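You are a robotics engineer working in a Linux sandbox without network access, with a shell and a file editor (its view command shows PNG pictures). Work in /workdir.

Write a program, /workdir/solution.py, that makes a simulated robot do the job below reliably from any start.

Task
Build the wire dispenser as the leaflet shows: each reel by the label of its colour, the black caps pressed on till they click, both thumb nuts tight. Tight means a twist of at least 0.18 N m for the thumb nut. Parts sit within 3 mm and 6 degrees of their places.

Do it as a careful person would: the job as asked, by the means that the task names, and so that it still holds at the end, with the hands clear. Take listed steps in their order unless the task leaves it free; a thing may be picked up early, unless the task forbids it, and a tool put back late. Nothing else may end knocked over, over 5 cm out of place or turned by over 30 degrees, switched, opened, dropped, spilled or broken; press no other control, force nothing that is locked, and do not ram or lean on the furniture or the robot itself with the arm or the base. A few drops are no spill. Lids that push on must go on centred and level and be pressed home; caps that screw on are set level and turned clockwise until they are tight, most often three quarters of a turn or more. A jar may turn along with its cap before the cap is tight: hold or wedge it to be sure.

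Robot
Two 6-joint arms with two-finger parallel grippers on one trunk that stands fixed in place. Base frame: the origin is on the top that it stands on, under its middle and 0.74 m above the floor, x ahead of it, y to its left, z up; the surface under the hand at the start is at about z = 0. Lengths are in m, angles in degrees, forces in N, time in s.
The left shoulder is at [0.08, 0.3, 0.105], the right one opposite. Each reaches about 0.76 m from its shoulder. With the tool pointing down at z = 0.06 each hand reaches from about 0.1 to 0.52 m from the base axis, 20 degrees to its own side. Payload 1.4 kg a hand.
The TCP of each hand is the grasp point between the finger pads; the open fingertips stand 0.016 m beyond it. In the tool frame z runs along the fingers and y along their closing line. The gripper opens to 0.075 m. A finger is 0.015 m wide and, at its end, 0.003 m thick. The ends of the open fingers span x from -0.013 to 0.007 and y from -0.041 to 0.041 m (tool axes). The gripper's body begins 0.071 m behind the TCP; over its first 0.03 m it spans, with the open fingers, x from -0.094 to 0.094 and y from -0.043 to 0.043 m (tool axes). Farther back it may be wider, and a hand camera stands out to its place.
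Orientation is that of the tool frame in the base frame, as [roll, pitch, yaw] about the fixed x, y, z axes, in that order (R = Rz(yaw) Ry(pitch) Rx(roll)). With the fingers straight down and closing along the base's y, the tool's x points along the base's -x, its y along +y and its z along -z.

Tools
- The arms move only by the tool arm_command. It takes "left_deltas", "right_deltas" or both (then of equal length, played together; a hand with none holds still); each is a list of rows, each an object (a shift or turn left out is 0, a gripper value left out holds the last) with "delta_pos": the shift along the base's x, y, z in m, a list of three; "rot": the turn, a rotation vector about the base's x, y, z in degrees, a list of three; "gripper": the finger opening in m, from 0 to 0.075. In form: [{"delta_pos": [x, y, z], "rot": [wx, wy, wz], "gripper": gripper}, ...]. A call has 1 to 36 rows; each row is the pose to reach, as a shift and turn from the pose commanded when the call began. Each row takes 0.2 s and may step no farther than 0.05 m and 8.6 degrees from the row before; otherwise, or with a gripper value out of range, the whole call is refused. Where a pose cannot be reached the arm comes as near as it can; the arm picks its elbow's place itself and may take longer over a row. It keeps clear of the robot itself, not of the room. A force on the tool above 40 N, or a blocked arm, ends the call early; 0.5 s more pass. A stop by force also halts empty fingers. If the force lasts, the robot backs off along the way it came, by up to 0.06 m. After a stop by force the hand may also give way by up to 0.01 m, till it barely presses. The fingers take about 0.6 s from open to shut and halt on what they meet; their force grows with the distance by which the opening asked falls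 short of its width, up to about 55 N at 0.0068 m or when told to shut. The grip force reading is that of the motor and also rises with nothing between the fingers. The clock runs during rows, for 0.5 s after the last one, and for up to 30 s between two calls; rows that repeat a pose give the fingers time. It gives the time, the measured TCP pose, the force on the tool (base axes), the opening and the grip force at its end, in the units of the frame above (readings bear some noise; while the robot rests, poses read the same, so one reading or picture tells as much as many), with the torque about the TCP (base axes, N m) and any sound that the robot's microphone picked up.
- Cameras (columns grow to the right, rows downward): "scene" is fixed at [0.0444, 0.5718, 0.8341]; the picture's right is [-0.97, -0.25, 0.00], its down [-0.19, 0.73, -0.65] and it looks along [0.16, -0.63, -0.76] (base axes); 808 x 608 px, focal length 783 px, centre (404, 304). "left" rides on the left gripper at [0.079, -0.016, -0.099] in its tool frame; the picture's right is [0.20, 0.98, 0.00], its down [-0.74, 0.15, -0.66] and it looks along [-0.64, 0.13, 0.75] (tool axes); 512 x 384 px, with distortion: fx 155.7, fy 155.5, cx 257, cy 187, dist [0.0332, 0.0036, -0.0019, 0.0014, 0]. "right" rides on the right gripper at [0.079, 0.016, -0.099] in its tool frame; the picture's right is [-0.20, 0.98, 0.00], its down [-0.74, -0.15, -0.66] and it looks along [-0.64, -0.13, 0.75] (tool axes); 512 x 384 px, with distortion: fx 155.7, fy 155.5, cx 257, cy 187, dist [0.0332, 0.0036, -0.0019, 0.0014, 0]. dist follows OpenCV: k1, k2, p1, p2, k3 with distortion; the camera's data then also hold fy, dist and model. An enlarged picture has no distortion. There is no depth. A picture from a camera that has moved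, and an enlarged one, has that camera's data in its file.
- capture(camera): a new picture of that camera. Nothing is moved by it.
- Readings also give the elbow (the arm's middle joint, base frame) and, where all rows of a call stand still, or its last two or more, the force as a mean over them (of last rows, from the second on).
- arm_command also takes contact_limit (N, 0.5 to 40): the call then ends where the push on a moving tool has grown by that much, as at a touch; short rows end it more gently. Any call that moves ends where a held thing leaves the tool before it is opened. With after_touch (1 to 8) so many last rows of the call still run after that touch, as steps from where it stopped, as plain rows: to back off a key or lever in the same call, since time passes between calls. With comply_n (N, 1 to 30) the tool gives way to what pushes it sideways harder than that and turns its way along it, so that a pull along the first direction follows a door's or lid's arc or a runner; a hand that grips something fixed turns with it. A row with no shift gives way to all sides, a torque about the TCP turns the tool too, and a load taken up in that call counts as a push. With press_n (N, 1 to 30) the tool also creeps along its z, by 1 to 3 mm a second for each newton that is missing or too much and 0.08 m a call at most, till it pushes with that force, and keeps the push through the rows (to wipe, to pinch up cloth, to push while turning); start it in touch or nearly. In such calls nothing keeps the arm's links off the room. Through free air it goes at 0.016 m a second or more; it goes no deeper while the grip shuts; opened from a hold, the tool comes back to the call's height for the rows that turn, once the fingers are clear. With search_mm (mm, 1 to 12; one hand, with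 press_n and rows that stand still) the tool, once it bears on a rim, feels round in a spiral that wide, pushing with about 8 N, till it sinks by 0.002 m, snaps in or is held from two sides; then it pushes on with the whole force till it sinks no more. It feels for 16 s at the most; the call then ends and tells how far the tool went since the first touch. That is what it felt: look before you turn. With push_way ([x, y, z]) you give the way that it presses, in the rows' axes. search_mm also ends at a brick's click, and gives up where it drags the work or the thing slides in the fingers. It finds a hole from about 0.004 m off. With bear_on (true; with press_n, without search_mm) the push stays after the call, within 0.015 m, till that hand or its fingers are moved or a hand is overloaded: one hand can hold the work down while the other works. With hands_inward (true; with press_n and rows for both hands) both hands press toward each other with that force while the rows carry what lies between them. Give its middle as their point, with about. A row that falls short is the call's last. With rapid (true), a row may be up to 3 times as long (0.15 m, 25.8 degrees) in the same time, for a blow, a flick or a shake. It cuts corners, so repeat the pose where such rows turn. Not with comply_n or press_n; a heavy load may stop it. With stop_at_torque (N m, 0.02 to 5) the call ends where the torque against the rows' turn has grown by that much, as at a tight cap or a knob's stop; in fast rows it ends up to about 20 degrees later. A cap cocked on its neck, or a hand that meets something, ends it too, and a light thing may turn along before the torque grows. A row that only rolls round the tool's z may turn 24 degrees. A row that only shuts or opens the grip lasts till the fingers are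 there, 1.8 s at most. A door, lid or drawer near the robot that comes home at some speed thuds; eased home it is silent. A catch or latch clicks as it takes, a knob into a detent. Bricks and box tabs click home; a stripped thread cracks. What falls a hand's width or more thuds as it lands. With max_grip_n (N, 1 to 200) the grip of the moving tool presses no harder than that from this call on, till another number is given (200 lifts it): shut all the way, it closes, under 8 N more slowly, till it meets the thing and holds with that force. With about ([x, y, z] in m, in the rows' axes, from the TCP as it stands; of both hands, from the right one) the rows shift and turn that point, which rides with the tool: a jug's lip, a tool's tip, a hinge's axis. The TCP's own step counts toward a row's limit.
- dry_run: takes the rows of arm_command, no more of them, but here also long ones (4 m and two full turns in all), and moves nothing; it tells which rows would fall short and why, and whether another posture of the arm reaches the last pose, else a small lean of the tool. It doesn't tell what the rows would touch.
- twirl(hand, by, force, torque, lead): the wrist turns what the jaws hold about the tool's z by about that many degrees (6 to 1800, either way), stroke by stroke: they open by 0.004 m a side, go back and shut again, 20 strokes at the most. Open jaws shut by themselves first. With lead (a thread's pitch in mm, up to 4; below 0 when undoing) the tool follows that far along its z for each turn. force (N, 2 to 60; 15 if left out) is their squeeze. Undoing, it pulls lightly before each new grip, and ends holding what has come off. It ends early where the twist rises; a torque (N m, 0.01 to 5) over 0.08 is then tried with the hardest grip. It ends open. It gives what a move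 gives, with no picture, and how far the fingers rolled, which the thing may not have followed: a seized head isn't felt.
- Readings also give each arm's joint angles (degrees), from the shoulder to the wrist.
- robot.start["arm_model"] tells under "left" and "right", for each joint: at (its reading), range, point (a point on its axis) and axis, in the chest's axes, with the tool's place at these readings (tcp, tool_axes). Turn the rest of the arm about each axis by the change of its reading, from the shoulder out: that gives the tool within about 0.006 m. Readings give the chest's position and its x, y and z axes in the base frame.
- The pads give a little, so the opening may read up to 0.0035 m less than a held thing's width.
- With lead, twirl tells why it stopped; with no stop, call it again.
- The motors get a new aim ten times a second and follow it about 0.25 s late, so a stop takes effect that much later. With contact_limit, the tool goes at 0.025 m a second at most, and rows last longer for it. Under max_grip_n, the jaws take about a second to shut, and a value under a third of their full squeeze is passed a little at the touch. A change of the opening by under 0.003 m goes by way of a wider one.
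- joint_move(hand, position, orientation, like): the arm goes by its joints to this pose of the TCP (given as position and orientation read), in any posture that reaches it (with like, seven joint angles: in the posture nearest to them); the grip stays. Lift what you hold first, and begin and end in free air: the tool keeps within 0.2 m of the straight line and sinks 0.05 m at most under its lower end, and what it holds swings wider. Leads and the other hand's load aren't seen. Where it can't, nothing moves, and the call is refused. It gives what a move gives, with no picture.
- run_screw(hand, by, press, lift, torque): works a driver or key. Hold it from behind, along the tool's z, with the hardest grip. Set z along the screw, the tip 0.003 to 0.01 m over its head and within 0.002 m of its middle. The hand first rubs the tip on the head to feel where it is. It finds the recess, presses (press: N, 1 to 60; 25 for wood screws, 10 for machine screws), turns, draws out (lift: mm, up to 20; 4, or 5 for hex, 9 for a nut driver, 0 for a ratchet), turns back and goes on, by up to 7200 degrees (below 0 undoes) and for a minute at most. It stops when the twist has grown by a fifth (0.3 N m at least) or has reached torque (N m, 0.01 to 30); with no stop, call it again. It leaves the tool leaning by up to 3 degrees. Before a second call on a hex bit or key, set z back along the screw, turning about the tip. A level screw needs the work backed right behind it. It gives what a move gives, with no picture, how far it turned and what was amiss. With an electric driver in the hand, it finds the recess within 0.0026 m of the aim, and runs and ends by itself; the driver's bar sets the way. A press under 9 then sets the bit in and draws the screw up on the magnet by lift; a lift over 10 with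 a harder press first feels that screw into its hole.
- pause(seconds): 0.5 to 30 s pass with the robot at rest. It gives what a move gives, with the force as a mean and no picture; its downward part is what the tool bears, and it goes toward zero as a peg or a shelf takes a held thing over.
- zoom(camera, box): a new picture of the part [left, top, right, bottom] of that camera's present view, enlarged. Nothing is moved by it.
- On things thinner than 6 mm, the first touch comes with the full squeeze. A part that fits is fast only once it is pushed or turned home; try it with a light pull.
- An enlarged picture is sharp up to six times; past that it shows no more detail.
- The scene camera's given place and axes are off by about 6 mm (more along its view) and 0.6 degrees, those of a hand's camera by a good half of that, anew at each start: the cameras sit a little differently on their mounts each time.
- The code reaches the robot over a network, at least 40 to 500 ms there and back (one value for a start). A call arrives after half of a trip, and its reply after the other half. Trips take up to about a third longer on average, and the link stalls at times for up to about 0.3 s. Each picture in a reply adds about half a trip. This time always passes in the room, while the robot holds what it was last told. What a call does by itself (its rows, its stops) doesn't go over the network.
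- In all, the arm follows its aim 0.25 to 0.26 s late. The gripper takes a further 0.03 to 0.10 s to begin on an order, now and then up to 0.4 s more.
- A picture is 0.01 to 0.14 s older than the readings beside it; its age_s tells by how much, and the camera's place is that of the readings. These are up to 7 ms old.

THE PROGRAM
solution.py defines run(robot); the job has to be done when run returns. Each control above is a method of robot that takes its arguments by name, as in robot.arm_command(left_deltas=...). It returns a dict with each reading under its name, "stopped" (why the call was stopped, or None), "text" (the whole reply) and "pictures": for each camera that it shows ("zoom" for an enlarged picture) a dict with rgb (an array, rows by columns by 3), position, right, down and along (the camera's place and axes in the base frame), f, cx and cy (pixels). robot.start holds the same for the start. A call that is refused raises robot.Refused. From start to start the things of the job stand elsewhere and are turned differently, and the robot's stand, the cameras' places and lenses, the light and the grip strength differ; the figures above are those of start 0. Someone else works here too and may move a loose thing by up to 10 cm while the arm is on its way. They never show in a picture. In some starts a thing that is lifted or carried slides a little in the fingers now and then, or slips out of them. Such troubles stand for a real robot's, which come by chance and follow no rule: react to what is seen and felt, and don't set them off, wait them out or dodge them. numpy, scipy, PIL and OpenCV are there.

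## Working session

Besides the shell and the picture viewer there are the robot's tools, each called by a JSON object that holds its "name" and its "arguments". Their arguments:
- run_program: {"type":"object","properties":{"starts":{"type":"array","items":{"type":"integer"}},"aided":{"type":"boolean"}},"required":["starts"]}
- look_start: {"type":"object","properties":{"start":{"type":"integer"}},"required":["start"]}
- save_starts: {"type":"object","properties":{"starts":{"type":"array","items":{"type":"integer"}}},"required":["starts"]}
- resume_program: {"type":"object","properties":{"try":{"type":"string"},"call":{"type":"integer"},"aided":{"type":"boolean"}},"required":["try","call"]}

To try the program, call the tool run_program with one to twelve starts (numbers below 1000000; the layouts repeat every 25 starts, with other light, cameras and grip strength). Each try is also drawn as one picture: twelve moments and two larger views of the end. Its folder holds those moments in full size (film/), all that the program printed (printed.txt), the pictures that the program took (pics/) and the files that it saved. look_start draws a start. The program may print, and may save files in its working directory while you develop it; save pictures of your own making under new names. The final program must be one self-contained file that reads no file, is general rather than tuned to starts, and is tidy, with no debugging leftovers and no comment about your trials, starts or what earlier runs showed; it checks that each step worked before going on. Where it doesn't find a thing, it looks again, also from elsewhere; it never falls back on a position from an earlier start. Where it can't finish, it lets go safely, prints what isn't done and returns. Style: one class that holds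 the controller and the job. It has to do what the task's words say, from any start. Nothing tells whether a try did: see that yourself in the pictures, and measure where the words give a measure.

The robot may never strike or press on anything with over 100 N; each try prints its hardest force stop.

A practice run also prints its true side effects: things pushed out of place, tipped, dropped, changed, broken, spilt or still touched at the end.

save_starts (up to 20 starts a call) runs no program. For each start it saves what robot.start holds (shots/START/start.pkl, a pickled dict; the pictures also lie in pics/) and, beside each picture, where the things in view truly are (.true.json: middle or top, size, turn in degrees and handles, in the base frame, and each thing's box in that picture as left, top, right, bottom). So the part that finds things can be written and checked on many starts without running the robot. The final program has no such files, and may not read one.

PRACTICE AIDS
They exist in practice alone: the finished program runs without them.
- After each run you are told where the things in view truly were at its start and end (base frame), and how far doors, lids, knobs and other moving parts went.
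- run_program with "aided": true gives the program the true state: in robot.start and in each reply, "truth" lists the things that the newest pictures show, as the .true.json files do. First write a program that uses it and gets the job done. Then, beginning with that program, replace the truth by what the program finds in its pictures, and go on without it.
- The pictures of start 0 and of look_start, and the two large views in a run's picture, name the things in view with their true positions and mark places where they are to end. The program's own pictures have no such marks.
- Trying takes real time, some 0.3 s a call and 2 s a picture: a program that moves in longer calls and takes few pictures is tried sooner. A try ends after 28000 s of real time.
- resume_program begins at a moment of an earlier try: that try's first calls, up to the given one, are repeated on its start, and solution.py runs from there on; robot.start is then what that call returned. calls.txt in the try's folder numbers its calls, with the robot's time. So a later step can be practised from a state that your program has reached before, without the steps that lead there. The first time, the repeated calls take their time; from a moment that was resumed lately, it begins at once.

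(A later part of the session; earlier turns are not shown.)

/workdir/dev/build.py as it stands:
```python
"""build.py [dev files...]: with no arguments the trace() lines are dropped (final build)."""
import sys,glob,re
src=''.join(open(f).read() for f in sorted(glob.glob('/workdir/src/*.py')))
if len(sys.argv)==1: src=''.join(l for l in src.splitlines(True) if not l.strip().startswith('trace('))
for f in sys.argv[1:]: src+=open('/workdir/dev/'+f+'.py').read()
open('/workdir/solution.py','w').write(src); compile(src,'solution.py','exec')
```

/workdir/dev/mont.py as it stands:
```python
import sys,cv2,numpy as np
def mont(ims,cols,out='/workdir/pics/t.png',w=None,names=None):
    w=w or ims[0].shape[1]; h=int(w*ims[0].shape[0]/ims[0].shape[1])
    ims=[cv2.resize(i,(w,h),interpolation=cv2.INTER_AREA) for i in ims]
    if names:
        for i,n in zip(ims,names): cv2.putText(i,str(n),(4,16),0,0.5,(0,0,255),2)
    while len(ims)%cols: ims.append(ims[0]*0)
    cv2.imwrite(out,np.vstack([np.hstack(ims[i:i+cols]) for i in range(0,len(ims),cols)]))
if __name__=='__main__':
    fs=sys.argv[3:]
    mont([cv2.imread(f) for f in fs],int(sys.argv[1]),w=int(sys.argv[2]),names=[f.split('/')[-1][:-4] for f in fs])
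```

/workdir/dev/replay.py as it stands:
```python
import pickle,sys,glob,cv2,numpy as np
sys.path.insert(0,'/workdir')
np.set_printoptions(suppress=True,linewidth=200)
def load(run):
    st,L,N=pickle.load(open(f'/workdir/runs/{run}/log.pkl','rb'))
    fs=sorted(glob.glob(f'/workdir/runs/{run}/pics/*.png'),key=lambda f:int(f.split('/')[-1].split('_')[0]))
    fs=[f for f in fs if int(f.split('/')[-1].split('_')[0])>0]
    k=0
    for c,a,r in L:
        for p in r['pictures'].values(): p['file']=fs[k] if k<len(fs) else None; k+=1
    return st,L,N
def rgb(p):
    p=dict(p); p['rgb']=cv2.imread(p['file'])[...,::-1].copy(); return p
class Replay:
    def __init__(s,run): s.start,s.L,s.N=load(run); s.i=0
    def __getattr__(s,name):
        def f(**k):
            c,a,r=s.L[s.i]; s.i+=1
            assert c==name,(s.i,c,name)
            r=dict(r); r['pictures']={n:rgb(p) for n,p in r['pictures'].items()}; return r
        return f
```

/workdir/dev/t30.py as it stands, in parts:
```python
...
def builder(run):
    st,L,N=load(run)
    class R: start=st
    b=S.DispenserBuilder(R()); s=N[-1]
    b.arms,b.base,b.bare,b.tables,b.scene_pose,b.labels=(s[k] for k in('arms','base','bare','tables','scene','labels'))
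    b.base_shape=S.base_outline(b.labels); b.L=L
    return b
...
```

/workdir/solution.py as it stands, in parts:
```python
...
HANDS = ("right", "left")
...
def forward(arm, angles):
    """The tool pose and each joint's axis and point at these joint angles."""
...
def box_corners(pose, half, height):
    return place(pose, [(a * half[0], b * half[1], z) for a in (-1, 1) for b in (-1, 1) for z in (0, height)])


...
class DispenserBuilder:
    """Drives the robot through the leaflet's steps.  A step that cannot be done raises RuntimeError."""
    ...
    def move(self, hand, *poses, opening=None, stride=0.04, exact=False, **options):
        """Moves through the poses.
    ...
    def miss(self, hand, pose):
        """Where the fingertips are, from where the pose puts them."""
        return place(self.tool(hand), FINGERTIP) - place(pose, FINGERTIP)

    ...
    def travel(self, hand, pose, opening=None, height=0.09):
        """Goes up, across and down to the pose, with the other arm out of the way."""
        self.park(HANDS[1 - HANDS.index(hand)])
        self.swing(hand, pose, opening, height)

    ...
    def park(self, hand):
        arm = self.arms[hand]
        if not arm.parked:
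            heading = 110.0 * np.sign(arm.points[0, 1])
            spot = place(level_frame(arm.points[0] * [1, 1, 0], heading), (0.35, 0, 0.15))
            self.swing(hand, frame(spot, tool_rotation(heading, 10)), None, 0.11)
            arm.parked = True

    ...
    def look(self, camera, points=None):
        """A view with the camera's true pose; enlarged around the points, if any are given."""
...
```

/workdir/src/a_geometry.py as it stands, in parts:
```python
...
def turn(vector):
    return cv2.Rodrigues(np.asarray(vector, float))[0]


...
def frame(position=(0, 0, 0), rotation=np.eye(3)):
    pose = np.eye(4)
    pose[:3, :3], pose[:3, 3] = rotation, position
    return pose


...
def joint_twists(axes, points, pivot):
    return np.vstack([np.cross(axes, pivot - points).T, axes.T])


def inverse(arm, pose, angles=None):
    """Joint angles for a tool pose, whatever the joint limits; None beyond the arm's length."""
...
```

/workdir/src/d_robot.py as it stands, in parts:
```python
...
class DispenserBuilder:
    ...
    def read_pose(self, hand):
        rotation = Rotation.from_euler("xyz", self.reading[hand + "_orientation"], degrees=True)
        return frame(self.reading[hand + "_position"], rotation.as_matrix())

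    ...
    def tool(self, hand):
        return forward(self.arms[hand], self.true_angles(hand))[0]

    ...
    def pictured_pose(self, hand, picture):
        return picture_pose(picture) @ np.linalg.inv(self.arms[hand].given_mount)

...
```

View /workdir/pics/t.png

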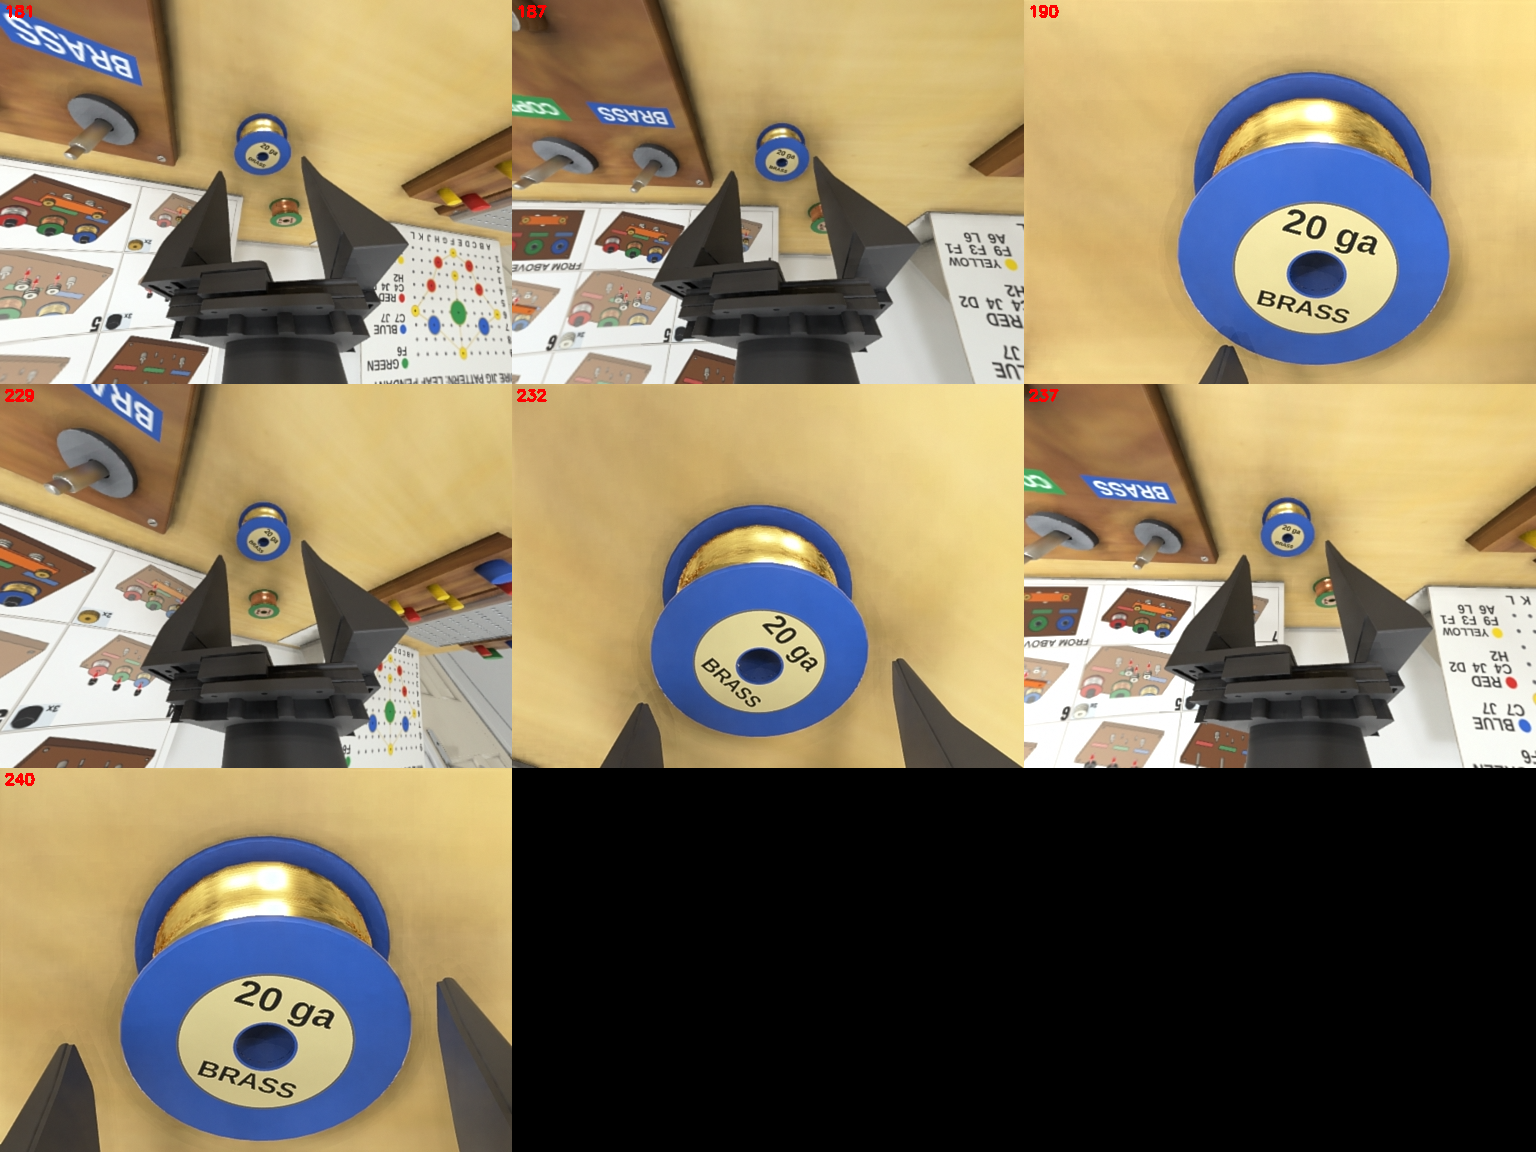

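```bash
cd /workdir/dev; cat > t46.py <<'EOF'
from t30 import *
import glob,os
T=[]
for d in sorted(glob.glob('../runs/014_*')):
    run=os.path.basename(d)
    try: b=builder(run)
    except Exception: continue
    prev=b.robot.start
    for n,(c,a,r) in enumerate(b.L,1):
        if c=='arm_command' and 'press_n' not in a and not r['stopped'] and 'out of reach' not in r['text']:
            hand='right' if 'right_deltas' in a else 'left'; row=a[hand+'_deltas'][-1]
            if 'delta_pos' in row and 'stop_at_torque' not in a:
                b.reading=prev; p0=b.read_pose(hand); arm=b.arms[hand]
                P=S.frame(p0[:3,3]+row['delta_pos'],S.turn(np.radians(row['rot']))@p0[:3,:3]); q=np.array(r[hand+'_joint angles'])[S.JOINTS]
                g=S.inverse(arm,P,np.radians(q)); b.reading=r; now=b.read_pose(hand)
                nxt=b.L[n][2]['pictures'] if n<len(b.L) else {}; drift=np.nan
                if nxt and b.L[n][1]['camera']==hand: drift=np.linalg.norm((b.pictured_pose(hand,list(nxt.values())[0])-now)[:3,3])*1000
                if g is not None: T.append((int(run[-2:]),n,hand=='right',*np.degrees(g),np.linalg.norm((now-P)[:3,3])*1000,drift,prev[hand+'_joint angles'][3],prev[hand+'_joint angles'][4]))
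        if 'left_position' in r: prev=r
T=np.array(T,float); pickle.dump(T,open('moves014.pkl','wb'))
for lo,hi in ((0,20),(20,25),(25,30),(30,35),(35,40),(40,50),(50,70),(70,100),(100,180)):
    m=(T[:,5]>=lo)&(T[:,5]<hi); print('j3',lo,hi,m.sum(),np.percentile(T[m,9],[50,90,100]).round(1) if m.any() else '')
for lo,hi in ((-90,60),(60,70),(70,75),(75,80),(80,83),(83,90)):
    m=(T[:,6]>=lo)&(T[:,6]<hi); print('j4',lo,hi,m.sum(),np.percentile(T[m,9],[50,90,100]).round(1) if m.any() else '')
print(T[T[:,9]>8].round(1)); print(T[(T[:,5]<40)&(T[:,9]<8)].round(1)[:40])
EOF
python3 t46.py
```

```text
j3 0 20 2 [3.4 5.  5.4]
j3 20 25 2 [17.7 22.2 23.4]
j3 25 30 14 [ 6.1 28.8 35.9]
j3 30 35 40 [ 4.7 13.4 29.1]
j3 35 40 53 [ 3.6  9.7 41.1]
j3 40 50 84 [ 2.7  6.  34. ]
j3 50 70 226 [ 2.   5.2 15.7]
j3 70 100 713 [ 2.1  4.5 11.9]
j3 100 180 836 [ 1.7  3.7 15.7]
j4 -90 60 633 [ 1.5  4.3 15.7]
j4 60 70 715 [ 2.   4.2 17.3]
j4 70 75 245 [ 2.4  4.4 14.8]
j4 75 80 291 [ 2.5  4.9 41.1]
j4 80 83 49 [ 4.6 24.9 35.9]
j4 83 90 37 [ 2.8  5.3 23.4]
[[  25.   100.     0.    39.    43.8   59.    64.3   88.    -2.7    9.8    0.6   63.1   60. ]
 [  25.   148.     0.    43.6   45.1   58.3   52.9   74.8  -31.5    9.5    0.5   62.3   48.7]
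 [  28.   100.     1.    29.9   37.8   69.7   67.2   85.8  -10.4    8.1    0.5   73.4   62.9]
 [  28.   256.     1.    29.    40.1   59.    77.3   88.5    1.8   15.7    0.2   68.3   67.9]
 [  29.   144.     1.    17.6   28.3   84.4   60.    90.5    8.7    8.6    0.3   87.6   55.9]
 [  29.   224.     1.    54.8   62.6   25.8   53.6   89.1   -5.4    8.4    nan   44.3   40.2]
 [  29.  1380.     1.    29.    29.    77.2   68.4  100.6   68.6   11.7    0.6   97.8   60.2]
 [  29.  1383.     1.   -18.3   -1.1  100.8   74.2   89.1   -5.4   11.3    0.3   76.6   70.8]
 [  30.   138.     1.    18.2   26.1   86.9   57.2   91.3   15.5    9.2    0.4   90.1   53. ]
 [  30.   189.     1.    44.2   58.5   30.6   80.3   93.1   30.5   23.9    0.2   37.7   79.4]
 [  30.   191.     1.    44.2   61.6   23.9   83.9   93.1   30.6   23.4    nan   28.3   76.2]
 [  30.   193.     1.    44.2   54.7   34.1   80.7   93.1   30.5   12.1    nan   32.4   78.1]
 [  30.   198.     1.    46.9   56.    35.4   78.1   87.3  -26.6   27.9    0.5   42.9   81.5]
 [  30.   200.     1.    47.1   57.3   33.    79.1   87.3  -26.4   15.8    nan   46.3   76.5]
 [  30.   202.     1.    47.1   55.4   44.2   69.8   87.3  -26.4   17.3    nan   34.1   78.6]
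 [  30.   216.     1.    48.4   55.    36.8   79.7   85.1  -55.7   41.1    1.    30.9   78.3]
 [  30.   227.     1.    43.3   48.3   45.7   80.4   96.2   89.2   34.     nan   32.5   78.6]
 [  30.   231.     1.    46.    60.6   26.5   81.6   90.2    1.9   16.2    0.4   34.8   78.8]
 [  30.   235.     1.    46.    56.4   30.8   81.5   90.2    1.9   13.1    nan   25.    73.5]
 [  30.   236.     1.    45.8   50.3   41.2   72.8   96.1   31.2   13.     0.2   31.4   78. ]
 [  30.   241.     1.    44.5   60.1   27.2   82.2   93.1   30.6   35.9    nan   34.    78.1]
 [  30.   243.     1.    44.4   54.1   35.3   80.    93.1   30.5   11.1    nan   31.4   77.8]
 [  30.   248.     1.    47.    58.1   31.2   80.1   87.3  -26.6   29.1    0.7   43.3   81.5]
 [  30.   250.     1.    47.2   60.1   27.7   81.7   87.3  -26.4   34.2    nan   43.4   78.3]
 [  30.   251.     1.    47.2   60.1   27.7   81.7   87.3  -26.4   15.4    nan   25.7   74.7]
 [  30.   252.     1.    47.    54.4   34.5   80.5   87.3  -26.6   20.1    nan   29.2   77.1]
 [  30.   257.     1.    42.5   55.8   35.6   80.    95.3   59.5   28.9    0.7   44.2   81.7]
 [  30.   259.     1.    42.1   56.2   35.4   79.9   95.3   59.2    9.     nan   55.1   71.6]
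 [  30.   261.     1.    42.1   54.6   45.8   71.    95.3   59.2   14.8    nan   36.2   79. ]
 [  30.   267.     1.    46.8   55.    36.6   79.9   85.1  -55.7   40.8    0.9   30.7   78.6]
 [  32.   239.     1.    30.    39.4   58.8   78.    88.6  -15.1    9.7    nan   61.3   75.3]
 [  32.   665.     0.    16.3   54.9   38.6   52.8   88.8    0.7    9.3    nan   44.8   43.5]
 [  33.   109.     1.    40.6   43.7   59.1   63.8   91.1    3.2    9.6    0.9   63.4   59.3]
 [  33.   168.     1.    72.6   30.7   67.    57.3   89.9    2.8    9.     nan   75.5   75.5]
 [  33.   169.     1.    72.8   62.3   24.4   66.5   89.5    3.2   12.1    0.5   66.2   56.3]
 [  33.   215.     1.    19.9    9.3  112.1   30.6   88.     1.8   15.7    0.7  115.1   26. ]
 [  33.   261.     0.    39.8   31.2   75.4   54.8   91.4    1.5   11.9    nan   82.9   46. ]
 [  33.   274.     0.    15.5   27.    84.9   45.9   89.     0.9    8.4    nan   92.2   35.9]
 [  33.   314.     0.    45.2   48.7   44.3   64.9   88.8    0.4    9.3    0.8   56.3   54.2]
 [  33.   604.     0.    71.    50.    35.7   84.1   89.     0.9    9.1    nan   76.1   77.9]
 [  33.   605.     0.    71.    55.4   36.7   75.1   88.6    0.5    9.8    0.5   36.7   81.3]
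 [  33.   613.     0.    71.    56.1   35.4   78.3   89.     0.9    8.5    nan   40.1   73. ]]
[[ 25.  113.    0.   44.7  50.7  38.   69.3  77.5 -32.3   5.4   0.7  95.   37.5]
 [ 25.  117.    0.   45.   51.2  38.6  68.5  78.5 -31.1   0.8   nan  37.5  70.5]
 [ 25.  118.    0.   45.   51.2  38.6  68.5  78.5 -31.1   0.9   nan  39.3  67.9]
 [ 25.  119.    0.   45.   51.2  38.6  68.6  78.5 -31.1   1.5   0.4  39.1  68.1]
 [ 25.  123.    0.   45.1  52.1  36.8  69.8  78.7 -31.1   2.7   nan  38.2  69.2]
 [ 25.  124.    0.   45.1  52.1  36.8  69.8  78.7 -31.1   5.    nan  39.   68.4]
 [ 25.  125.    0.   45.1  52.1  36.8  69.8  78.7 -31.1   3.7   0.8  34.4  70.5]
 [ 28.   43.    0.   55.7  50.6  31.8  73.8  87.7  -0.1   4.2   0.4  41.9  87.8]
 [ 28.  260.    1.   46.6  56.1  34.9  65.2  93.5  17.5   5.    0.1  59.8  73.4]
 [ 28.  263.    1.   46.9  61.4  27.9  66.9  93.5  17.5   5.1   0.6  33.8  65.8]
 [ 28.  265.    1.   46.9  61.9  26.7  67.6  93.6  17.5   6.4   nan  31.1  65.7]
 [ 28.  266.    1.   46.9  61.9  26.7  67.6  93.6  17.5   5.7   nan  24.5  67.8]
 [ 28.  267.    1.   46.9  57.1  32.5  66.6  93.5  17.5   4.4   nan  29.1  67.5]
 [ 28.  268.    1.   50.2  56.9  33.4  68.5 109.4  47.9   1.4   0.1  32.2  66.9]
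 [ 28.  271.    1.   50.1  61.5  28.2  69.  109.3  47.9   0.9   0.7  34.1  67.7]
 [ 28.  273.    1.   50.   61.8  27.6  69.3 109.3  47.7   0.5   nan  28.7  68.8]
 [ 28.  276.    1.   50.2  57.2  32.8  68.8 109.4  47.9   6.8   nan  39.9  59.1]
 [ 29.   43.    0.   54.6  52.9  28.8  77.1  87.7   0.4   2.9   0.9  50.   86.4]
 [ 29.  193.    1.   47.8  52.5  39.9  79.7  89.1  -5.4   2.8   nan  53.4  67.4]
 [ 29.  217.    1.   56.9  63.1  25.5  54.5  99.    8.5   2.8   0.6  57.5  73.1]
 [ 29.  220.    1.   54.8  60.2  34.1  47.7  89.1  -5.4   4.2   0.4  18.5  59.4]
 [ 29.  222.    1.   54.9  59.8  35.   47.2  89.1  -5.3   0.9   nan  33.5  47.7]
 [ 30.   43.    0.   54.5  58.1  18.6  82.5  88.4   0.7   1.4   0.6  51.2  84.8]
 [ 30.  183.    1.   45.6  57.9  32.1  78.7  90.2   1.9   2.1   0.2  51.4  66.8]
 [ 30.  185.    1.   45.6  54.2  35.4  79.2  90.2   1.9   4.5   nan  33.   77.6]
 [ 30.  186.    1.   44.3  53.2  37.2  79.1  93.1  30.5   4.1   0.1  35.3  78.8]
 [ 30.  201.    1.   47.1  57.3  33.   79.1  87.3 -26.4   1.4   nan  30.4  77.2]
 [ 30.  203.    1.   46.9  52.5  38.2  78.8  87.3 -26.6   6.1   nan  44.4  73.4]
 [ 30.  207.    1.   43.4  53.9  39.4  78.2  95.3  59.5   1.7   0.6  42.1  79.4]
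 [ 30.  209.    1.   43.4  54.2  38.8  78.5  95.3  59.5   0.4   nan  39.7  77.6]
 [ 30.  218.    1.   48.5  51.6  39.3  80.5  85.1 -55.6   5.7   nan  61.6  69.5]
 [ 30.  228.    1.   46.1  55.3  32.4  80.9  90.2   1.9   4.5   0.7  71.6  66. ]
 [ 30.  239.    1.   44.4  57.8  32.   79.6  93.1  30.5   4.8   0.4  41.4  75.6]
 [ 30.  242.    1.   44.5  60.1  27.2  82.2  93.1  30.6   7.4   nan  25.6  74.7]
 [ 30.  260.    1.   42.1  56.2  35.4  79.9  95.3  59.2   2.9   nan  34.6  78.4]
 [ 30.  262.    1.   42.4  52.4  38.4  80.7  95.3  59.5   5.9   nan  45.9  74.4]
 [ 30.  269.    1.   46.8  51.7  39.1  80.7  85.1 -55.6   6.2   nan  63.   68.2]
 [ 30.  299.    0.   19.2  56.3  33.5  75.9  92.9  15.3   5.2   0.6  56.6  51.8]
 [ 30.  302.    0.   18.9  55.9  38.5  71.3  92.9  15.3   1.5   0.4  32.8  76.8]
 [ 30.  304.    0.   18.9  55.6  39.2  70.9  92.9  15.3   1.2   nan  38.7  71. ]]
```

```bash
cd /workdir/dev; cat > t47.py <<'EOF'
from t30 import *
def track(run,hand):
    b=builder(run); arm=b.arms[hand]; b.reading=b.robot.start; C=b.read_pose(hand); out=[]
    for n,(c,a,r) in enumerate(b.L,1):
        if c=='arm_command' and hand+'_deltas' in a:
            q0=np.radians(b.reading[hand+'_joint angles'])[S.JOINTS]
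            Ps=[S.frame(C[:3,3]+row.get('delta_pos',0),S.turn(np.radians(row.get('rot',[0,0,0])))@C[:3,:3]) for row in a[hand+'_deltas']]
            C=Ps[-1]; b.reading=r; M=b.read_pose(hand); q=np.array(r[hand+'_joint angles'])[S.JOINTS]
            Q=[S.inverse(arm,P,np.radians(q)) for P in Ps]
            g=Q[-1]; tag='press' if 'press_n' in a else 'stop' if r['stopped'] else 'reach' if 'out of reach' in r['text'] else ''
            out.append((n,tag,((M-C)[:3,3]*1000).round(1),None if g is None else np.degrees(g).round(1),q,max([np.degrees(x[3]) for x in Q if x is not None],default=0)))
            if tag=='stop' or tag=='press': C=M
        elif 'left_position' in r: b.reading=r
    return out
if __name__=='__main__':
    for o in track('014_start30','right'):
        if o[0]<30 or 150<o[0]<212 or 232<o[0]<245: print(*o)
EOF
python3 t47.py
```

```text
1  [0.1 1.8 1.7] [-110.    18.2   76.8   75.    90.    -0. ] [-110.    17.9   76.8   75.3   90.5    0.8] 77.13287033825006
5  [-1.5 -1.1  1.7] [18.3  5.2 99.9 69.8 89.6 -1. ] [ 18.3   4.8 100.   70.2  90.1  -0.3] 75.03110459591242
9  [-2.5 -1.1  1.3] [27.8  9.  92.5 67.7 98.1 58. ] [27.8  8.9 92.4 68.4 97.9 57.7] 69.51323289133637
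13  [ 1.3 -0.7 -0.1] [ 10.7   9.6  91.6  68.3  81.1 -56.8] [ 10.7   9.8  91.4  68.2  81.6 -56.4] 68.34639129806213
17  [-2.  -0.4 -0.5] [ 19.2  -8.2 112.3  46.4  89.9   0.3] [ 19.1  -7.8 111.8  47.4  89.6  -0.3] 65.05363523707555
20  [0.3 0.4 0.1] [19.4  5.1 99.  72.7 90.5  1.8] [19.1  4.9 99.1 72.4 89.9  1.2] 72.71162728964742
23  [-1.8  0.7 -0.5] [  9.6   3.1 101.   70.3  90.8 -73.1] [  9.8   3.3 100.9  70.7  90.8 -72.5] 72.5049303802478
26  [ 1.2 -0.7  0.2] [29.3  4.4 99.2 71.6 90.5 76.1] [29.2  4.4 99.2 71.4 90.7 75.6] 71.62945537502884
29  [0.1 0.2 1.5] [-109.3   18.6   74.6   71.7   90.4    1.7] [-109.3   18.6   74.3   72.    90.6    2.2] 73.34383941201502
151  [ 6.4 -0.2 -3.6] [ 5.8 18.9 85.5 65.8 90.3  1.5] [ 5.8 19.1 86.1 63.8 90.6  1.9] 68.46726811955966
155  [ 5.5 -0.4 -3.3] [ 6.1 19.8 86.8 63.7 90.4  1.7] [ 5.9 19.8 87.5 61.6 90.4  2. ] 65.31480568165938
156  [ 5.7 -0.3 -5.5] [ 6.1 20.1 86.4 63.8 90.6  1.9] [ 6.1 20.3 87.4 61.4 90.8  2.6] 65.44238482379848
157  [ 6.5  0.1 -3.2] [ 6.1 19.9 86.2 64.2 90.4  1.6] [ 6.1 20.1 86.7 62.1 90.7  2. ] 65.77832987758242
161  [ 5.3 -0.  -3.7] [ 6.  19.6 87.  63.6 90.4  1.5] [ 6.  19.7 87.8 61.5 90.5  1.8] 65.20647543555054
162  [ 6.1 -0.  -3.8] [ 6.1 19.7 86.7 63.6 90.6  1.7] [ 6.1 19.7 87.6 61.2 90.9  2.1] 65.18298644651098
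163  [ 5.4  0.2 -3. ] [ 6.1 19.8 86.6 63.9 90.5  1.6] [ 6.1 19.7 87.5 61.7 90.7  2.1] 65.53919289383244
167 press [  7.2   0.2 -39.2] [ 6.1 19.8 86.6 63.9 90.5  1.6] [ 6.1 21.5 93.3 54.5 90.7  2. ] 63.927821117700574
171 press [  0.3  -1.2 -18.8] [ 6.  21.5 93.2 54.6 90.7  1.9] [ 5.7 23.2 95.2 51.7 90.2  1.6] 54.58715019115068
175  [ 6.2  0.5 -2.1] [ 5.7 23.2 95.2 51.7 90.2  1.5] [ 5.6 23.6 95.2 50.1 90.2  1.8] 51.67550606868205
176  [ 8.7  0.5 -6.5] [ 5.7 22.1 92.1 55.9 90.2  1.5] [ 5.5 23.2 92.1 53.6 90.1  1.7] 55.91845508205552
180  [ 7.1 -1.9 -2.8] [46.3 45.4 50.3 68.5 93.1 16.9] [45.9 45.2 51.4 66.8 94.  16.7] 80.21603712346581
183  [ 8.3 -0.2 -2.7] [46.1 59.1 29.1 81.6 89.6  2.2] [45.6 57.4 33.  77.6 89.9  1.7] 83.30775357283038
185  [ 9.3  0.7 -7. ] [46.2 55.8 31.7 83.  89.8  2.4] [45.6 54.7 35.3 78.8 90.   1.7] 83.00263805475629
186  [ 7.6 -1.5 -4. ] [44.6 53.2 35.5 82.  92.  30.9] [44.3 52.5 37.7 79.4 93.3 30.9] 90.26879781992614
189  [24.2 15.6 -2.8] [44.5 59.6 27.5 83.4 91.8 30.6] [44.2 59.8 28.3 76.2 92.9 30.3] 85.12035294110652
191  [41.1 31.7 -0.9] [44.5 60.5 25.7 89.5 91.9 30.9] [44.1 59.7 27.8 76.  92.8 30.5] 91.12992186515812
192 reach [41.9 33.6  3.8] [44.6 60.7 26.4 94.5 92.1 31. ] [44.2 56.7 32.4 78.1 92.8 30.6] 96.06577020265509
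193  [35.9 27.9 -4.9] [44.5 57.8 30.4 95.6 92.4 31. ] [44.2 53.9 37.7 80.  93.1 30.6] 96.28538759905932
194 reach [ 19.3  16.9 -18.2] [ 50.1  45.2  49.6  76.8  95.  -23.5] [44.2 53.9 37.6 80.  93.1 30.6] 103.01304220138024
195 reach [-12.4  -9.6 -11.2] [ 49.3  29.9  73.4  59.6  85.6 -83.8] [44.1 48.4 42.9 81.5 93.2 30.6] 82.03752523375667
198  [-30.5 -30.4  -6.7] [  42.3   39.4   64.7   69.3   74.  -151.2] [ 48.7  49.8  46.3  76.5  93.2 -24.3] 71.15460245132807
200  [-20.3 -18.5  -5.1] [  40.9   45.7   56.6   69.3   67.9 -153.4] [ 47.1  58.6  30.4  77.2  87.2 -26.3] 69.43656594509487
201  [-21.  -19.3  -6.1] [  40.8   44.8   57.5   72.4   68.4 -153.5] [ 47.1  56.9  34.1  78.6  87.3 -26.5] 72.65183555101935
202  [-31.9 -32.  -10.3] [  40.9   45.6   63.5   65.4   68.4 -153.3] [ 47.1  55.9  44.4  73.4  87.3 -26.6] 70.59417643045214
203  [-27.4 -27.9 -10.1] [  40.6   41.3   59.9   69.2   67.9 -153.3] [ 46.8  52.8  37.6  77.7  87.2 -26.7] 69.21717394057671
204  [-30.2 -29.6  -5.6] [ 52.5  40.7  61.8  51.6  97.9 -54. ] [43.7 49.9 42.1 79.4 95.6 60.1] 74.15094292567848
207  [-28.6 -28.8  -5.9] [ 52.   44.1  60.7  49.4  97.3 -54.7] [43.3 53.9 39.7 77.6 95.1 59.3] 97.81708614233985
209  [-28.3 -28.7  -5.8] [ 52.   44.2  60.3  50.1  97.4 -54.6] [43.4 54.4 38.4 78.6 95.3 59.2] 98.0721984282322
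210  [-32.3 -31.2  -9.3] [ 52.   45.1  66.1  43.3  97.5 -54.4] [43.5 53.5 48.3 71.1 95.3 59.3] 48.66441978644187
211  [-29.2 -29.7 -10.1] [ 52.1  40.9  62.   50.3  97.8 -54.2] [43.3 50.9 41.5 78.5 95.3 59.3] 50.29696276143508
233 stop [ 12.8  -2.1 229.9] [ 53.3  65.1  79.4   7.1 104.3 -20.5] [46.1 62.3 25.  73.2 90.6  2.1] 7.8607980644934665
234 stop [25.2 25.1 -9.6] [46.  64.1 18.8 85.8 90.2  2. ] [46.1 62.5 25.  73.5 90.7  2.1] 87.38298100145794
235  [9.2 9.2 1.4] [46.  56.4 30.8 81.5 90.2  1.9] [46.  56.1 31.4 78.  90.4  2.1] 81.59270876598168
236  [0.4 0.2 4.5] [45.2 49.7 42.5 74.9 94.2 30.8] [45.3 49.7 41.4 75.6 94.5 31. ] 87.06785210836404
239  [ 0.2  0.7 -0.3] [44.4 57.7 33.4 78.7 92.7 30.3] [44.6 57.4 34.  78.1 93.5 30.9] 80.11912130878125
241  [25.7 25.6  3.4] [44.3 60.4 26.4 82.7 92.4 29.9] [44.5 60.9 25.6 74.7 93.1 30.4] 84.28409966104051
242  [30.9 30.8  2.2] [44.3 58.7 31.1 88.1 92.4 30.1] [44.5 58.1 31.4 77.8 92.9 30.6] 89.51864664924854
243  [23.8 25.  -4.1] [44.2 54.2 36.3 89.5 92.6 30. ] [44.5 53.6 37.9 80.2 92.9 30.5] 89.4580386563327
244 reach [ 7.4 12.9 -3.3] [ 49.6  49.1  43.8  81.5  94.5 -24.7] [44.4 50.9 40.6 80.9 92.9 30.5] 93.65821862924899
```

```bash
cd /workdir; cp solution.py /tmp/sol_keep.py; cat > dev/probe6.py <<'EOF'

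def _probe(robot):
    b=DispenserBuilder(robot)
    for hand in HANDS: b.park(hand)
    arm=b.arms['right']
    for q in ([44.3,45,51,66,93,30.5],[44.3,52.5,37.7,79.4,93.3,30.9],[44.2,58.5,30.6,80.3,93.1,30.5],[44.2,60,26,82,93.1,30.5]):
        p=forward(arm,np.radians(q))[0]
        if q[1]==45: b.travel('right',p,0.067)
        else: b.move('right',p,stride=.01)
        print(q,b.reading['right_joint angles'],b.reading['right_ft_force'],b.reading['right_moment'],b.miss('right',p).round(4))
        b.look('scene',box_corners(frame((.42,0.02,0)),(.15,.15),.3))
    b.move('right',forward(arm,np.radians([44.3,45,51,66,93,30.5]))[0])
_run=_probe
EOF
python3 dev/build.py hook probe6
```

```text
(no output)
```

{"name": "run_program", "arguments": {"starts": [30]}}

```text
start 30: the program ran to its end; ended at 31 s after 12 calls; force stops 0; side effects: none; picture: runs/016_start30/film.png
truly, at the start (base frame, m): felt washer middle [0.228, 0.034, 0.004], turned -153.0 degrees; blue wire reel middle [0.412, 0.037, 0.015], turned 72.0 degrees; nylon roller middle [0.306, -0.531, 0.007], turned 41.0 degrees; felt washer middle [0.241, -0.038, 0.004], turned 96.0 degrees; green wire reel middle [0.538, 0.127, 0.015], turned -156.0 degrees; nylon roller middle [0.183, -0.323, 0.007], turned -82.0 degrees; felt washer middle [0.206, -0.215, 0.004], turned 144.0 degrees; red wire reel middle [0.146, 0.033, 0.015], turned 38.0 degrees; nylon roller middle [0.192, -0.382, 0.007], turned -116.0 degrees; roller guard middle [0.463, -0.444, 0.015], turned -99.0 degrees; spindle cap middle [0.225, -0.317, 0.008], turned 96.0 degrees; spindle cap middle [0.25, -0.363, 0.008], turned 122.0 degrees; spindle cap middle [0.351, -0.367, 0.008], turned -90.0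 degrees; thumb nut middle [0.311, -0.451, 0.007], turned 10.0 degrees; thumb nut middle [0.404, -0.53, 0.007], turned 98.0 degrees; yellow jig peg middle [0.405, 0.291, 0.027], turned 90.0 degrees
truly, at the end (base frame, m): felt washer middle [0.228, 0.034, 0.004], turned -153.0 degrees; blue wire reel middle [0.412, 0.037, 0.015], turned 72.0 degrees; nylon roller middle [0.306, -0.531, 0.007], turned 41.0 degrees; felt washer middle [0.241, -0.038, 0.004], turned 96.0 degrees; green wire reel middle [0.538, 0.127, 0.015], turned -156.0 degrees; nylon roller middle [0.183, -0.323, 0.007], turned -82.0 degrees; red wire reel middle [0.146, 0.033, 0.015], turned 38.0 degrees; nylon roller middle [0.192, -0.382, 0.007], turned -116.0 degrees; roller guard middle [0.463, -0.444, 0.015], turned -99.0 degrees; spindle cap middle [0.225, -0.317, 0.008], turned 96.0 degrees; spindle cap middle [0.25, -0.363, 0.008], turned 122.0 degrees; spindle cap middle [0.351, -0.367, 0.008], turned -90.0 degrees; thumb nut middle [0.311, -0.451, 0.007], turned 10.0 degrees; thumb nut middle [0.404, -0.53, 0.007], turned 98.0 degrees; yellow jig peg middle [0.405, 0.291, 0.027], turned 90.0 degrees; yellow jig peg middle [0.355, 0.291, 0.027], turned 90.0 degrees
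[44.3, 45, 51, 66, 93, 30.5] [44.2, 44.4, 0.0, 51.9, 65.8, 93.1, 30.4] [-0.9, 0.1, 1.6] [-0.03, 0.03, -0.03] [-0.0008 -0.002   0.0007]
[44.3, 52.5, 37.7, 79.4, 93.3, 30.9] [44.3, 52.5, 0.0, 37.7, 78.7, 92.9, 30.4] [-2.1, -1.0, -0.6] [0.02, -0.03, 0.0] [0.0018 0.0022 0.0002]
[44.2, 58.5, 30.6, 80.3, 93.1, 30.5] [44.2, 58.6, 0.0, 30.6, 77.1, 92.9, 30.4] [-5.7, -5.9, -2.8] [0.25, -0.24, 0.01] [0.0101 0.0099 0.0001]
[44.2, 60, 26, 82, 93.1, 30.5] [44.2, 59.3, 0.0, 27.9, 76.1, 92.9, 30.4] [-5.4, -4.0, -3.7] [0.55, -0.55, 0.01] [0.0146 0.0152 0.0005]
cpu 2
................................................................................................................................................................................................................................................................................................................................................................................................................................................................................................................................................................................................................................................................................................................................................................................................................................................................................................................................................................................................................................................................................................................................................................................................................................................
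```

```bash
cd /workdir/dev; ls ../runs/016_start30/pics; python3 - <<'EOF'
from replay import *
from mont import mont
fs=sorted(glob.glob('/workdir/runs/016_start30/pics/*zoom*.png'))
mont([cv2.imread(f) for f in (fs[0],fs[-1])],2,names=['first','last'])
EOF
```

```text
000_left.json
000_left.png
000_right.json
000_right.png
000_scene.json
000_scene.png
008_zoom.json
008_zoom.png
010_zoom.json
010_zoom.png
013_zoom.json
013_zoom.png
015_zoom.json
015_zoom.png
```

View /workdir/pics/t.png

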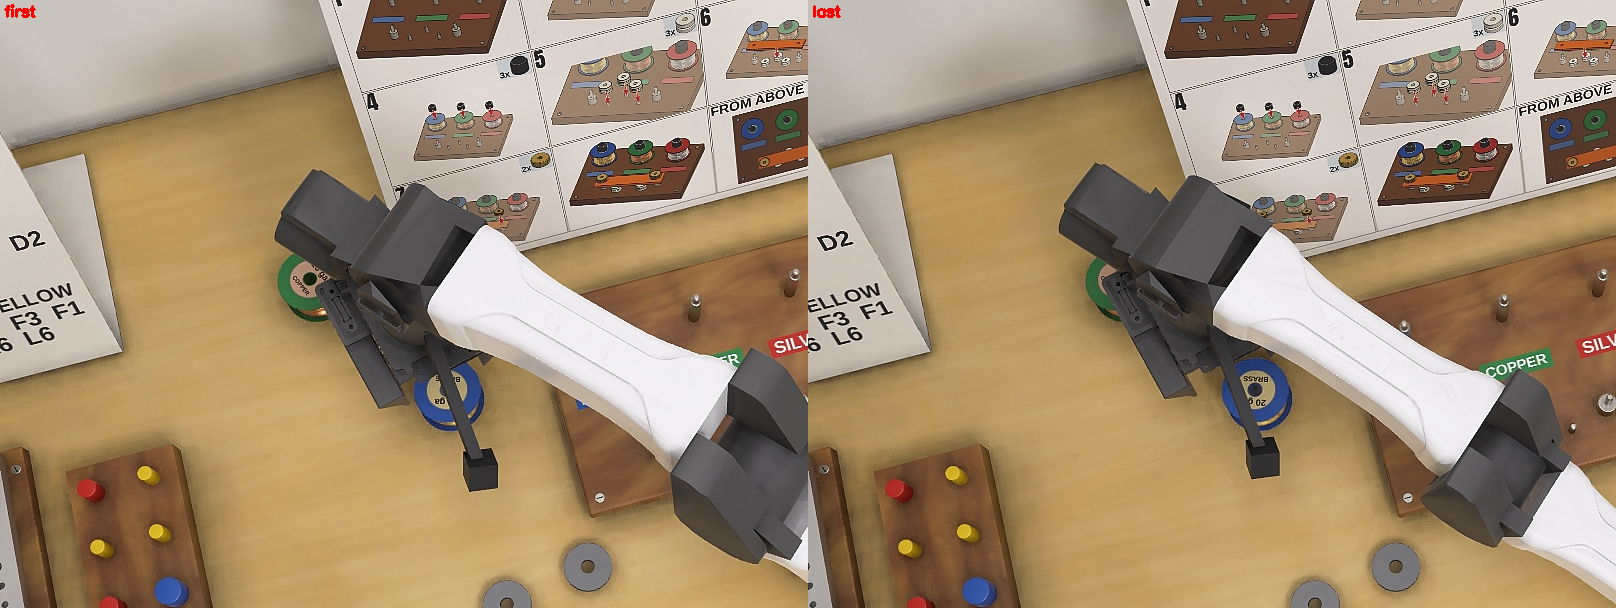

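View /workdir/runs/016_start30/film.png

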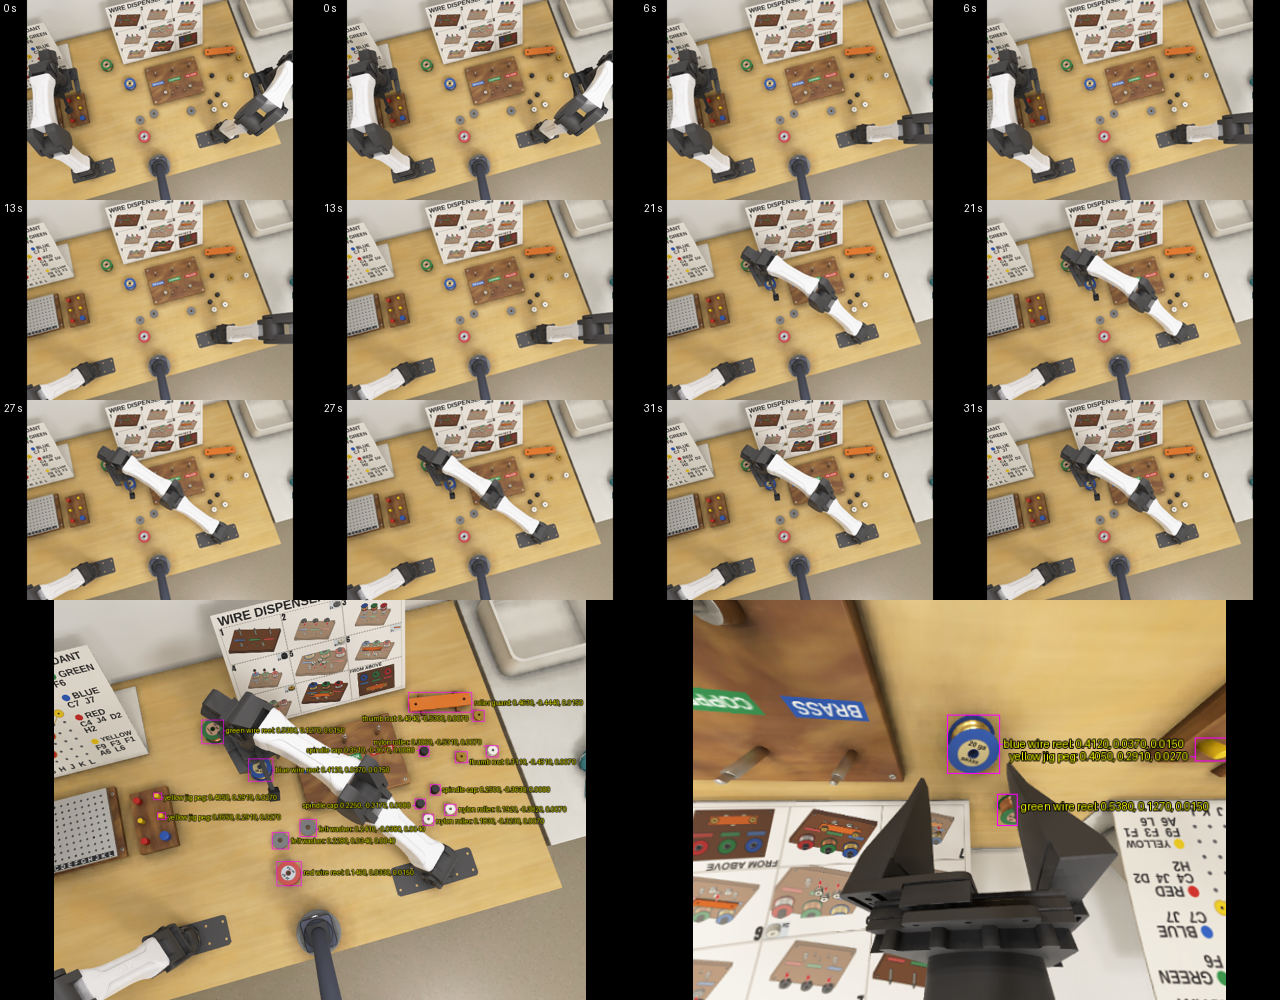

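```bash
cd /workdir/dev; cat > t48.py <<'EOF'
from t47 import *
def show(run,hand,sel):
    b=builder(run); arm=b.arms[hand]
    for n,tag,e,g,q,m in track(run,hand):
        if not sel(n) or g is None: continue
        r=b.L[n-1][2]; tool,axes,pts=S.forward(arm,np.radians(q)); J=S.joint_twists(axes,pts,tool[:3,3])
        tau=J.T@np.r_[r[hand+'_ft_force'],r[hand+'_moment']]
        print(n,tag,'q',q,'q-cmd',(q-g).round(1),'tau',tau.round(2))
show('016_start30','right',lambda n:True)
show('014_start30','right',lambda n:n<30 or 179<n<192 or 232<n<243)
EOF
python3 t48.py
```

```text
1  q [-110.    17.9   76.7   75.3   90.5    0.7] q-cmd [ 0.  -0.3 -0.1  0.3  0.5  0.7] tau [-0.07 -0.66 -0.29  0.27  0.05  0.03]
3  q [44.3 44.  52.  66.5 93.2 30.5] q-cmd [-0.1  0.2  0.1  0.6 -0.2 -0.3] tau [-0.05 -0.57 -1.7  -1.66  0.01  0.05]
4  q [44.2 44.4 51.9 65.8 93.1 30.4] q-cmd [ 0.   0.  -0.5  0.8  0.4  0.6] tau [ 0.32 -0.7  -0.3   0.12 -0.13  0.05]
6  q [44.3 52.5 37.7 78.7 92.9 30.4] q-cmd [ 0.1  0.1 -0.8  0.2  0.   0.2] tau [ 0.39  0.3   0.52  0.51 -0.12 -0.02]
8  q [44.2 58.6 30.6 77.1 92.9 30.4] q-cmd [ 0.   0.2 -0.8 -3.  -0.2  0. ] tau [-0.01  1.37  1.87  1.71  0.04 -0.19]
10  q [44.2 59.3 27.9 76.1 92.9 30.4] q-cmd [-0.1 -0.1  0.2 -8.3 -0.4 -0.1] tau [ 0.57  1.31  1.37  0.96 -0.14 -0.1 ]
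12  q [44.3 45.8 49.7 75.5 93.1 30.5] q-cmd [ 0.   0.6 -1.   1.  -0.2 -0.2] tau [-0.23 -0.86 -1.72 -1.53  0.04  0.08]
1  q [-110.    17.9   76.8   75.3   90.5    0.8] q-cmd [ 0.  -0.3  0.   0.3  0.5  0.8] tau [-0.07 -0.58 -0.15  0.35  0.05  0.03]
5  q [ 18.3   4.8 100.   70.2  90.1  -0.3] q-cmd [ 0.  -0.4  0.1  0.4  0.5  0.7] tau [-0.1  -0.13 -0.05  0.12  0.12 -0.04]
9  q [27.8  8.9 92.4 68.4 97.9 57.7] q-cmd [ 0.  -0.1 -0.1  0.7 -0.2 -0.3] tau [-0.2   0.37  1.11  0.84  0.12 -0.16]
13  q [ 10.7   9.8  91.4  68.2  81.6 -56.4] q-cmd [ 0.   0.2 -0.2 -0.1  0.5  0.4] tau [ 0.44 -0.38 -1.22 -0.91 -0.18 -0.08]
17  q [ 19.1  -7.8 111.8  47.4  89.6  -0.3] q-cmd [-0.1  0.4 -0.5  1.  -0.3 -0.6] tau [-0.3  -0.39 -1.41 -0.95  0.11 -0.05]
20  q [19.1  4.9 99.1 72.4 89.9  1.2] q-cmd [-0.3 -0.2  0.1 -0.3 -0.6 -0.6] tau [ 0.05  0.27  1.18  0.75 -0.01 -0.05]
23  q [  9.8   3.3 100.9  70.7  90.8 -72.5] q-cmd [ 0.2  0.2 -0.1  0.4  0.   0.6] tau [-0.12 -0.06  0.12  0.16  0.05  0.02]
26  q [29.2  4.4 99.2 71.4 90.7 75.6] q-cmd [-0.1  0.   0.  -0.2  0.2 -0.5] tau [-0.1   0.15  0.07 -0.11  0.11 -0.02]
29  q [-109.3   18.6   74.3   72.    90.6    2.2] q-cmd [ 0.   0.  -0.3  0.3  0.2  0.5] tau [ 0.03  0.5   1.56  1.25 -0.04  0.07]
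180  q [45.9 45.2 51.4 66.8 94.  16.7] q-cmd [-0.4 -0.2  1.1 -1.7  0.9 -0.2] tau [-0.11  0.55  1.44  1.41  0.03 -0.02]
183  q [45.6 57.4 33.  77.6 89.9  1.7] q-cmd [-0.5 -1.7  3.9 -4.   0.3 -0.5] tau [ 0.3   0.95  1.75  1.87 -0.07  0.04]
185  q [45.6 54.7 35.3 78.8 90.   1.7] q-cmd [-0.6 -1.1  3.6 -4.2  0.2 -0.7] tau [ 0.06 -1.08 -2.05 -2.18 -0.06  0.05]
186  q [44.3 52.5 37.7 79.4 93.3 30.9] q-cmd [-0.3 -0.7  2.2 -2.6  1.3  0. ] tau [-0.18 -0.76 -0.97 -0.79  0.05  0.08]
189  q [44.2 59.8 28.3 76.2 92.9 30.3] q-cmd [-0.3  0.2  0.8 -7.2  1.1 -0.3] tau [ 0.47 -0.45 -0.76 -0.96 -0.12  0.12]
191  q [44.1 59.7 27.8 76.  92.8 30.5] q-cmd [ -0.4  -0.8   2.1 -13.5   0.9  -0.4] tau [ 0.53  1.69  1.87  1.4  -0.12 -0.13]
233 stop q [46.1 62.3 25.  73.2 90.6  2.1] q-cmd [ -7.2  -2.8 -54.4  66.1 -13.7  22.6] tau [-0.01  6.03  7.04  6.61  0.05 -0.05]
234 stop q [46.1 62.5 25.  73.5 90.7  2.1] q-cmd [  0.1  -1.6   6.2 -12.3   0.5   0.1] tau [ 0.27 -0.91 -1.3  -1.39 -0.09  0.04]
235  q [46.  56.1 31.4 78.  90.4  2.1] q-cmd [ 0.  -0.3  0.6 -3.5  0.2  0.2] tau [ 0.11 -0.41 -1.08 -1.38 -0.02  0.08]
236  q [45.3 49.7 41.4 75.6 94.5 31. ] q-cmd [ 0.1  0.  -1.1  0.7  0.3  0.2] tau [ 0.07 -1.01 -0.21  0.47 -0.05 -0.02]
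239  q [44.6 57.4 34.  78.1 93.5 30.9] q-cmd [ 0.2 -0.3  0.6 -0.6  0.8  0.6] tau [-0.2  -1.   -1.71 -1.75  0.05  0.18]
241  q [44.5 60.9 25.6 74.7 93.1 30.4] q-cmd [ 0.2  0.5 -0.8 -8.   0.7  0.5] tau [ 0.15  0.91  0.47 -0.12  0.    0.04]
242  q [44.5 58.1 31.4 77.8 92.9 30.6] q-cmd [  0.2  -0.6   0.3 -10.3   0.5   0.5] tau [ 0.05  2.1   2.29  1.58  0.09 -0.15]
```

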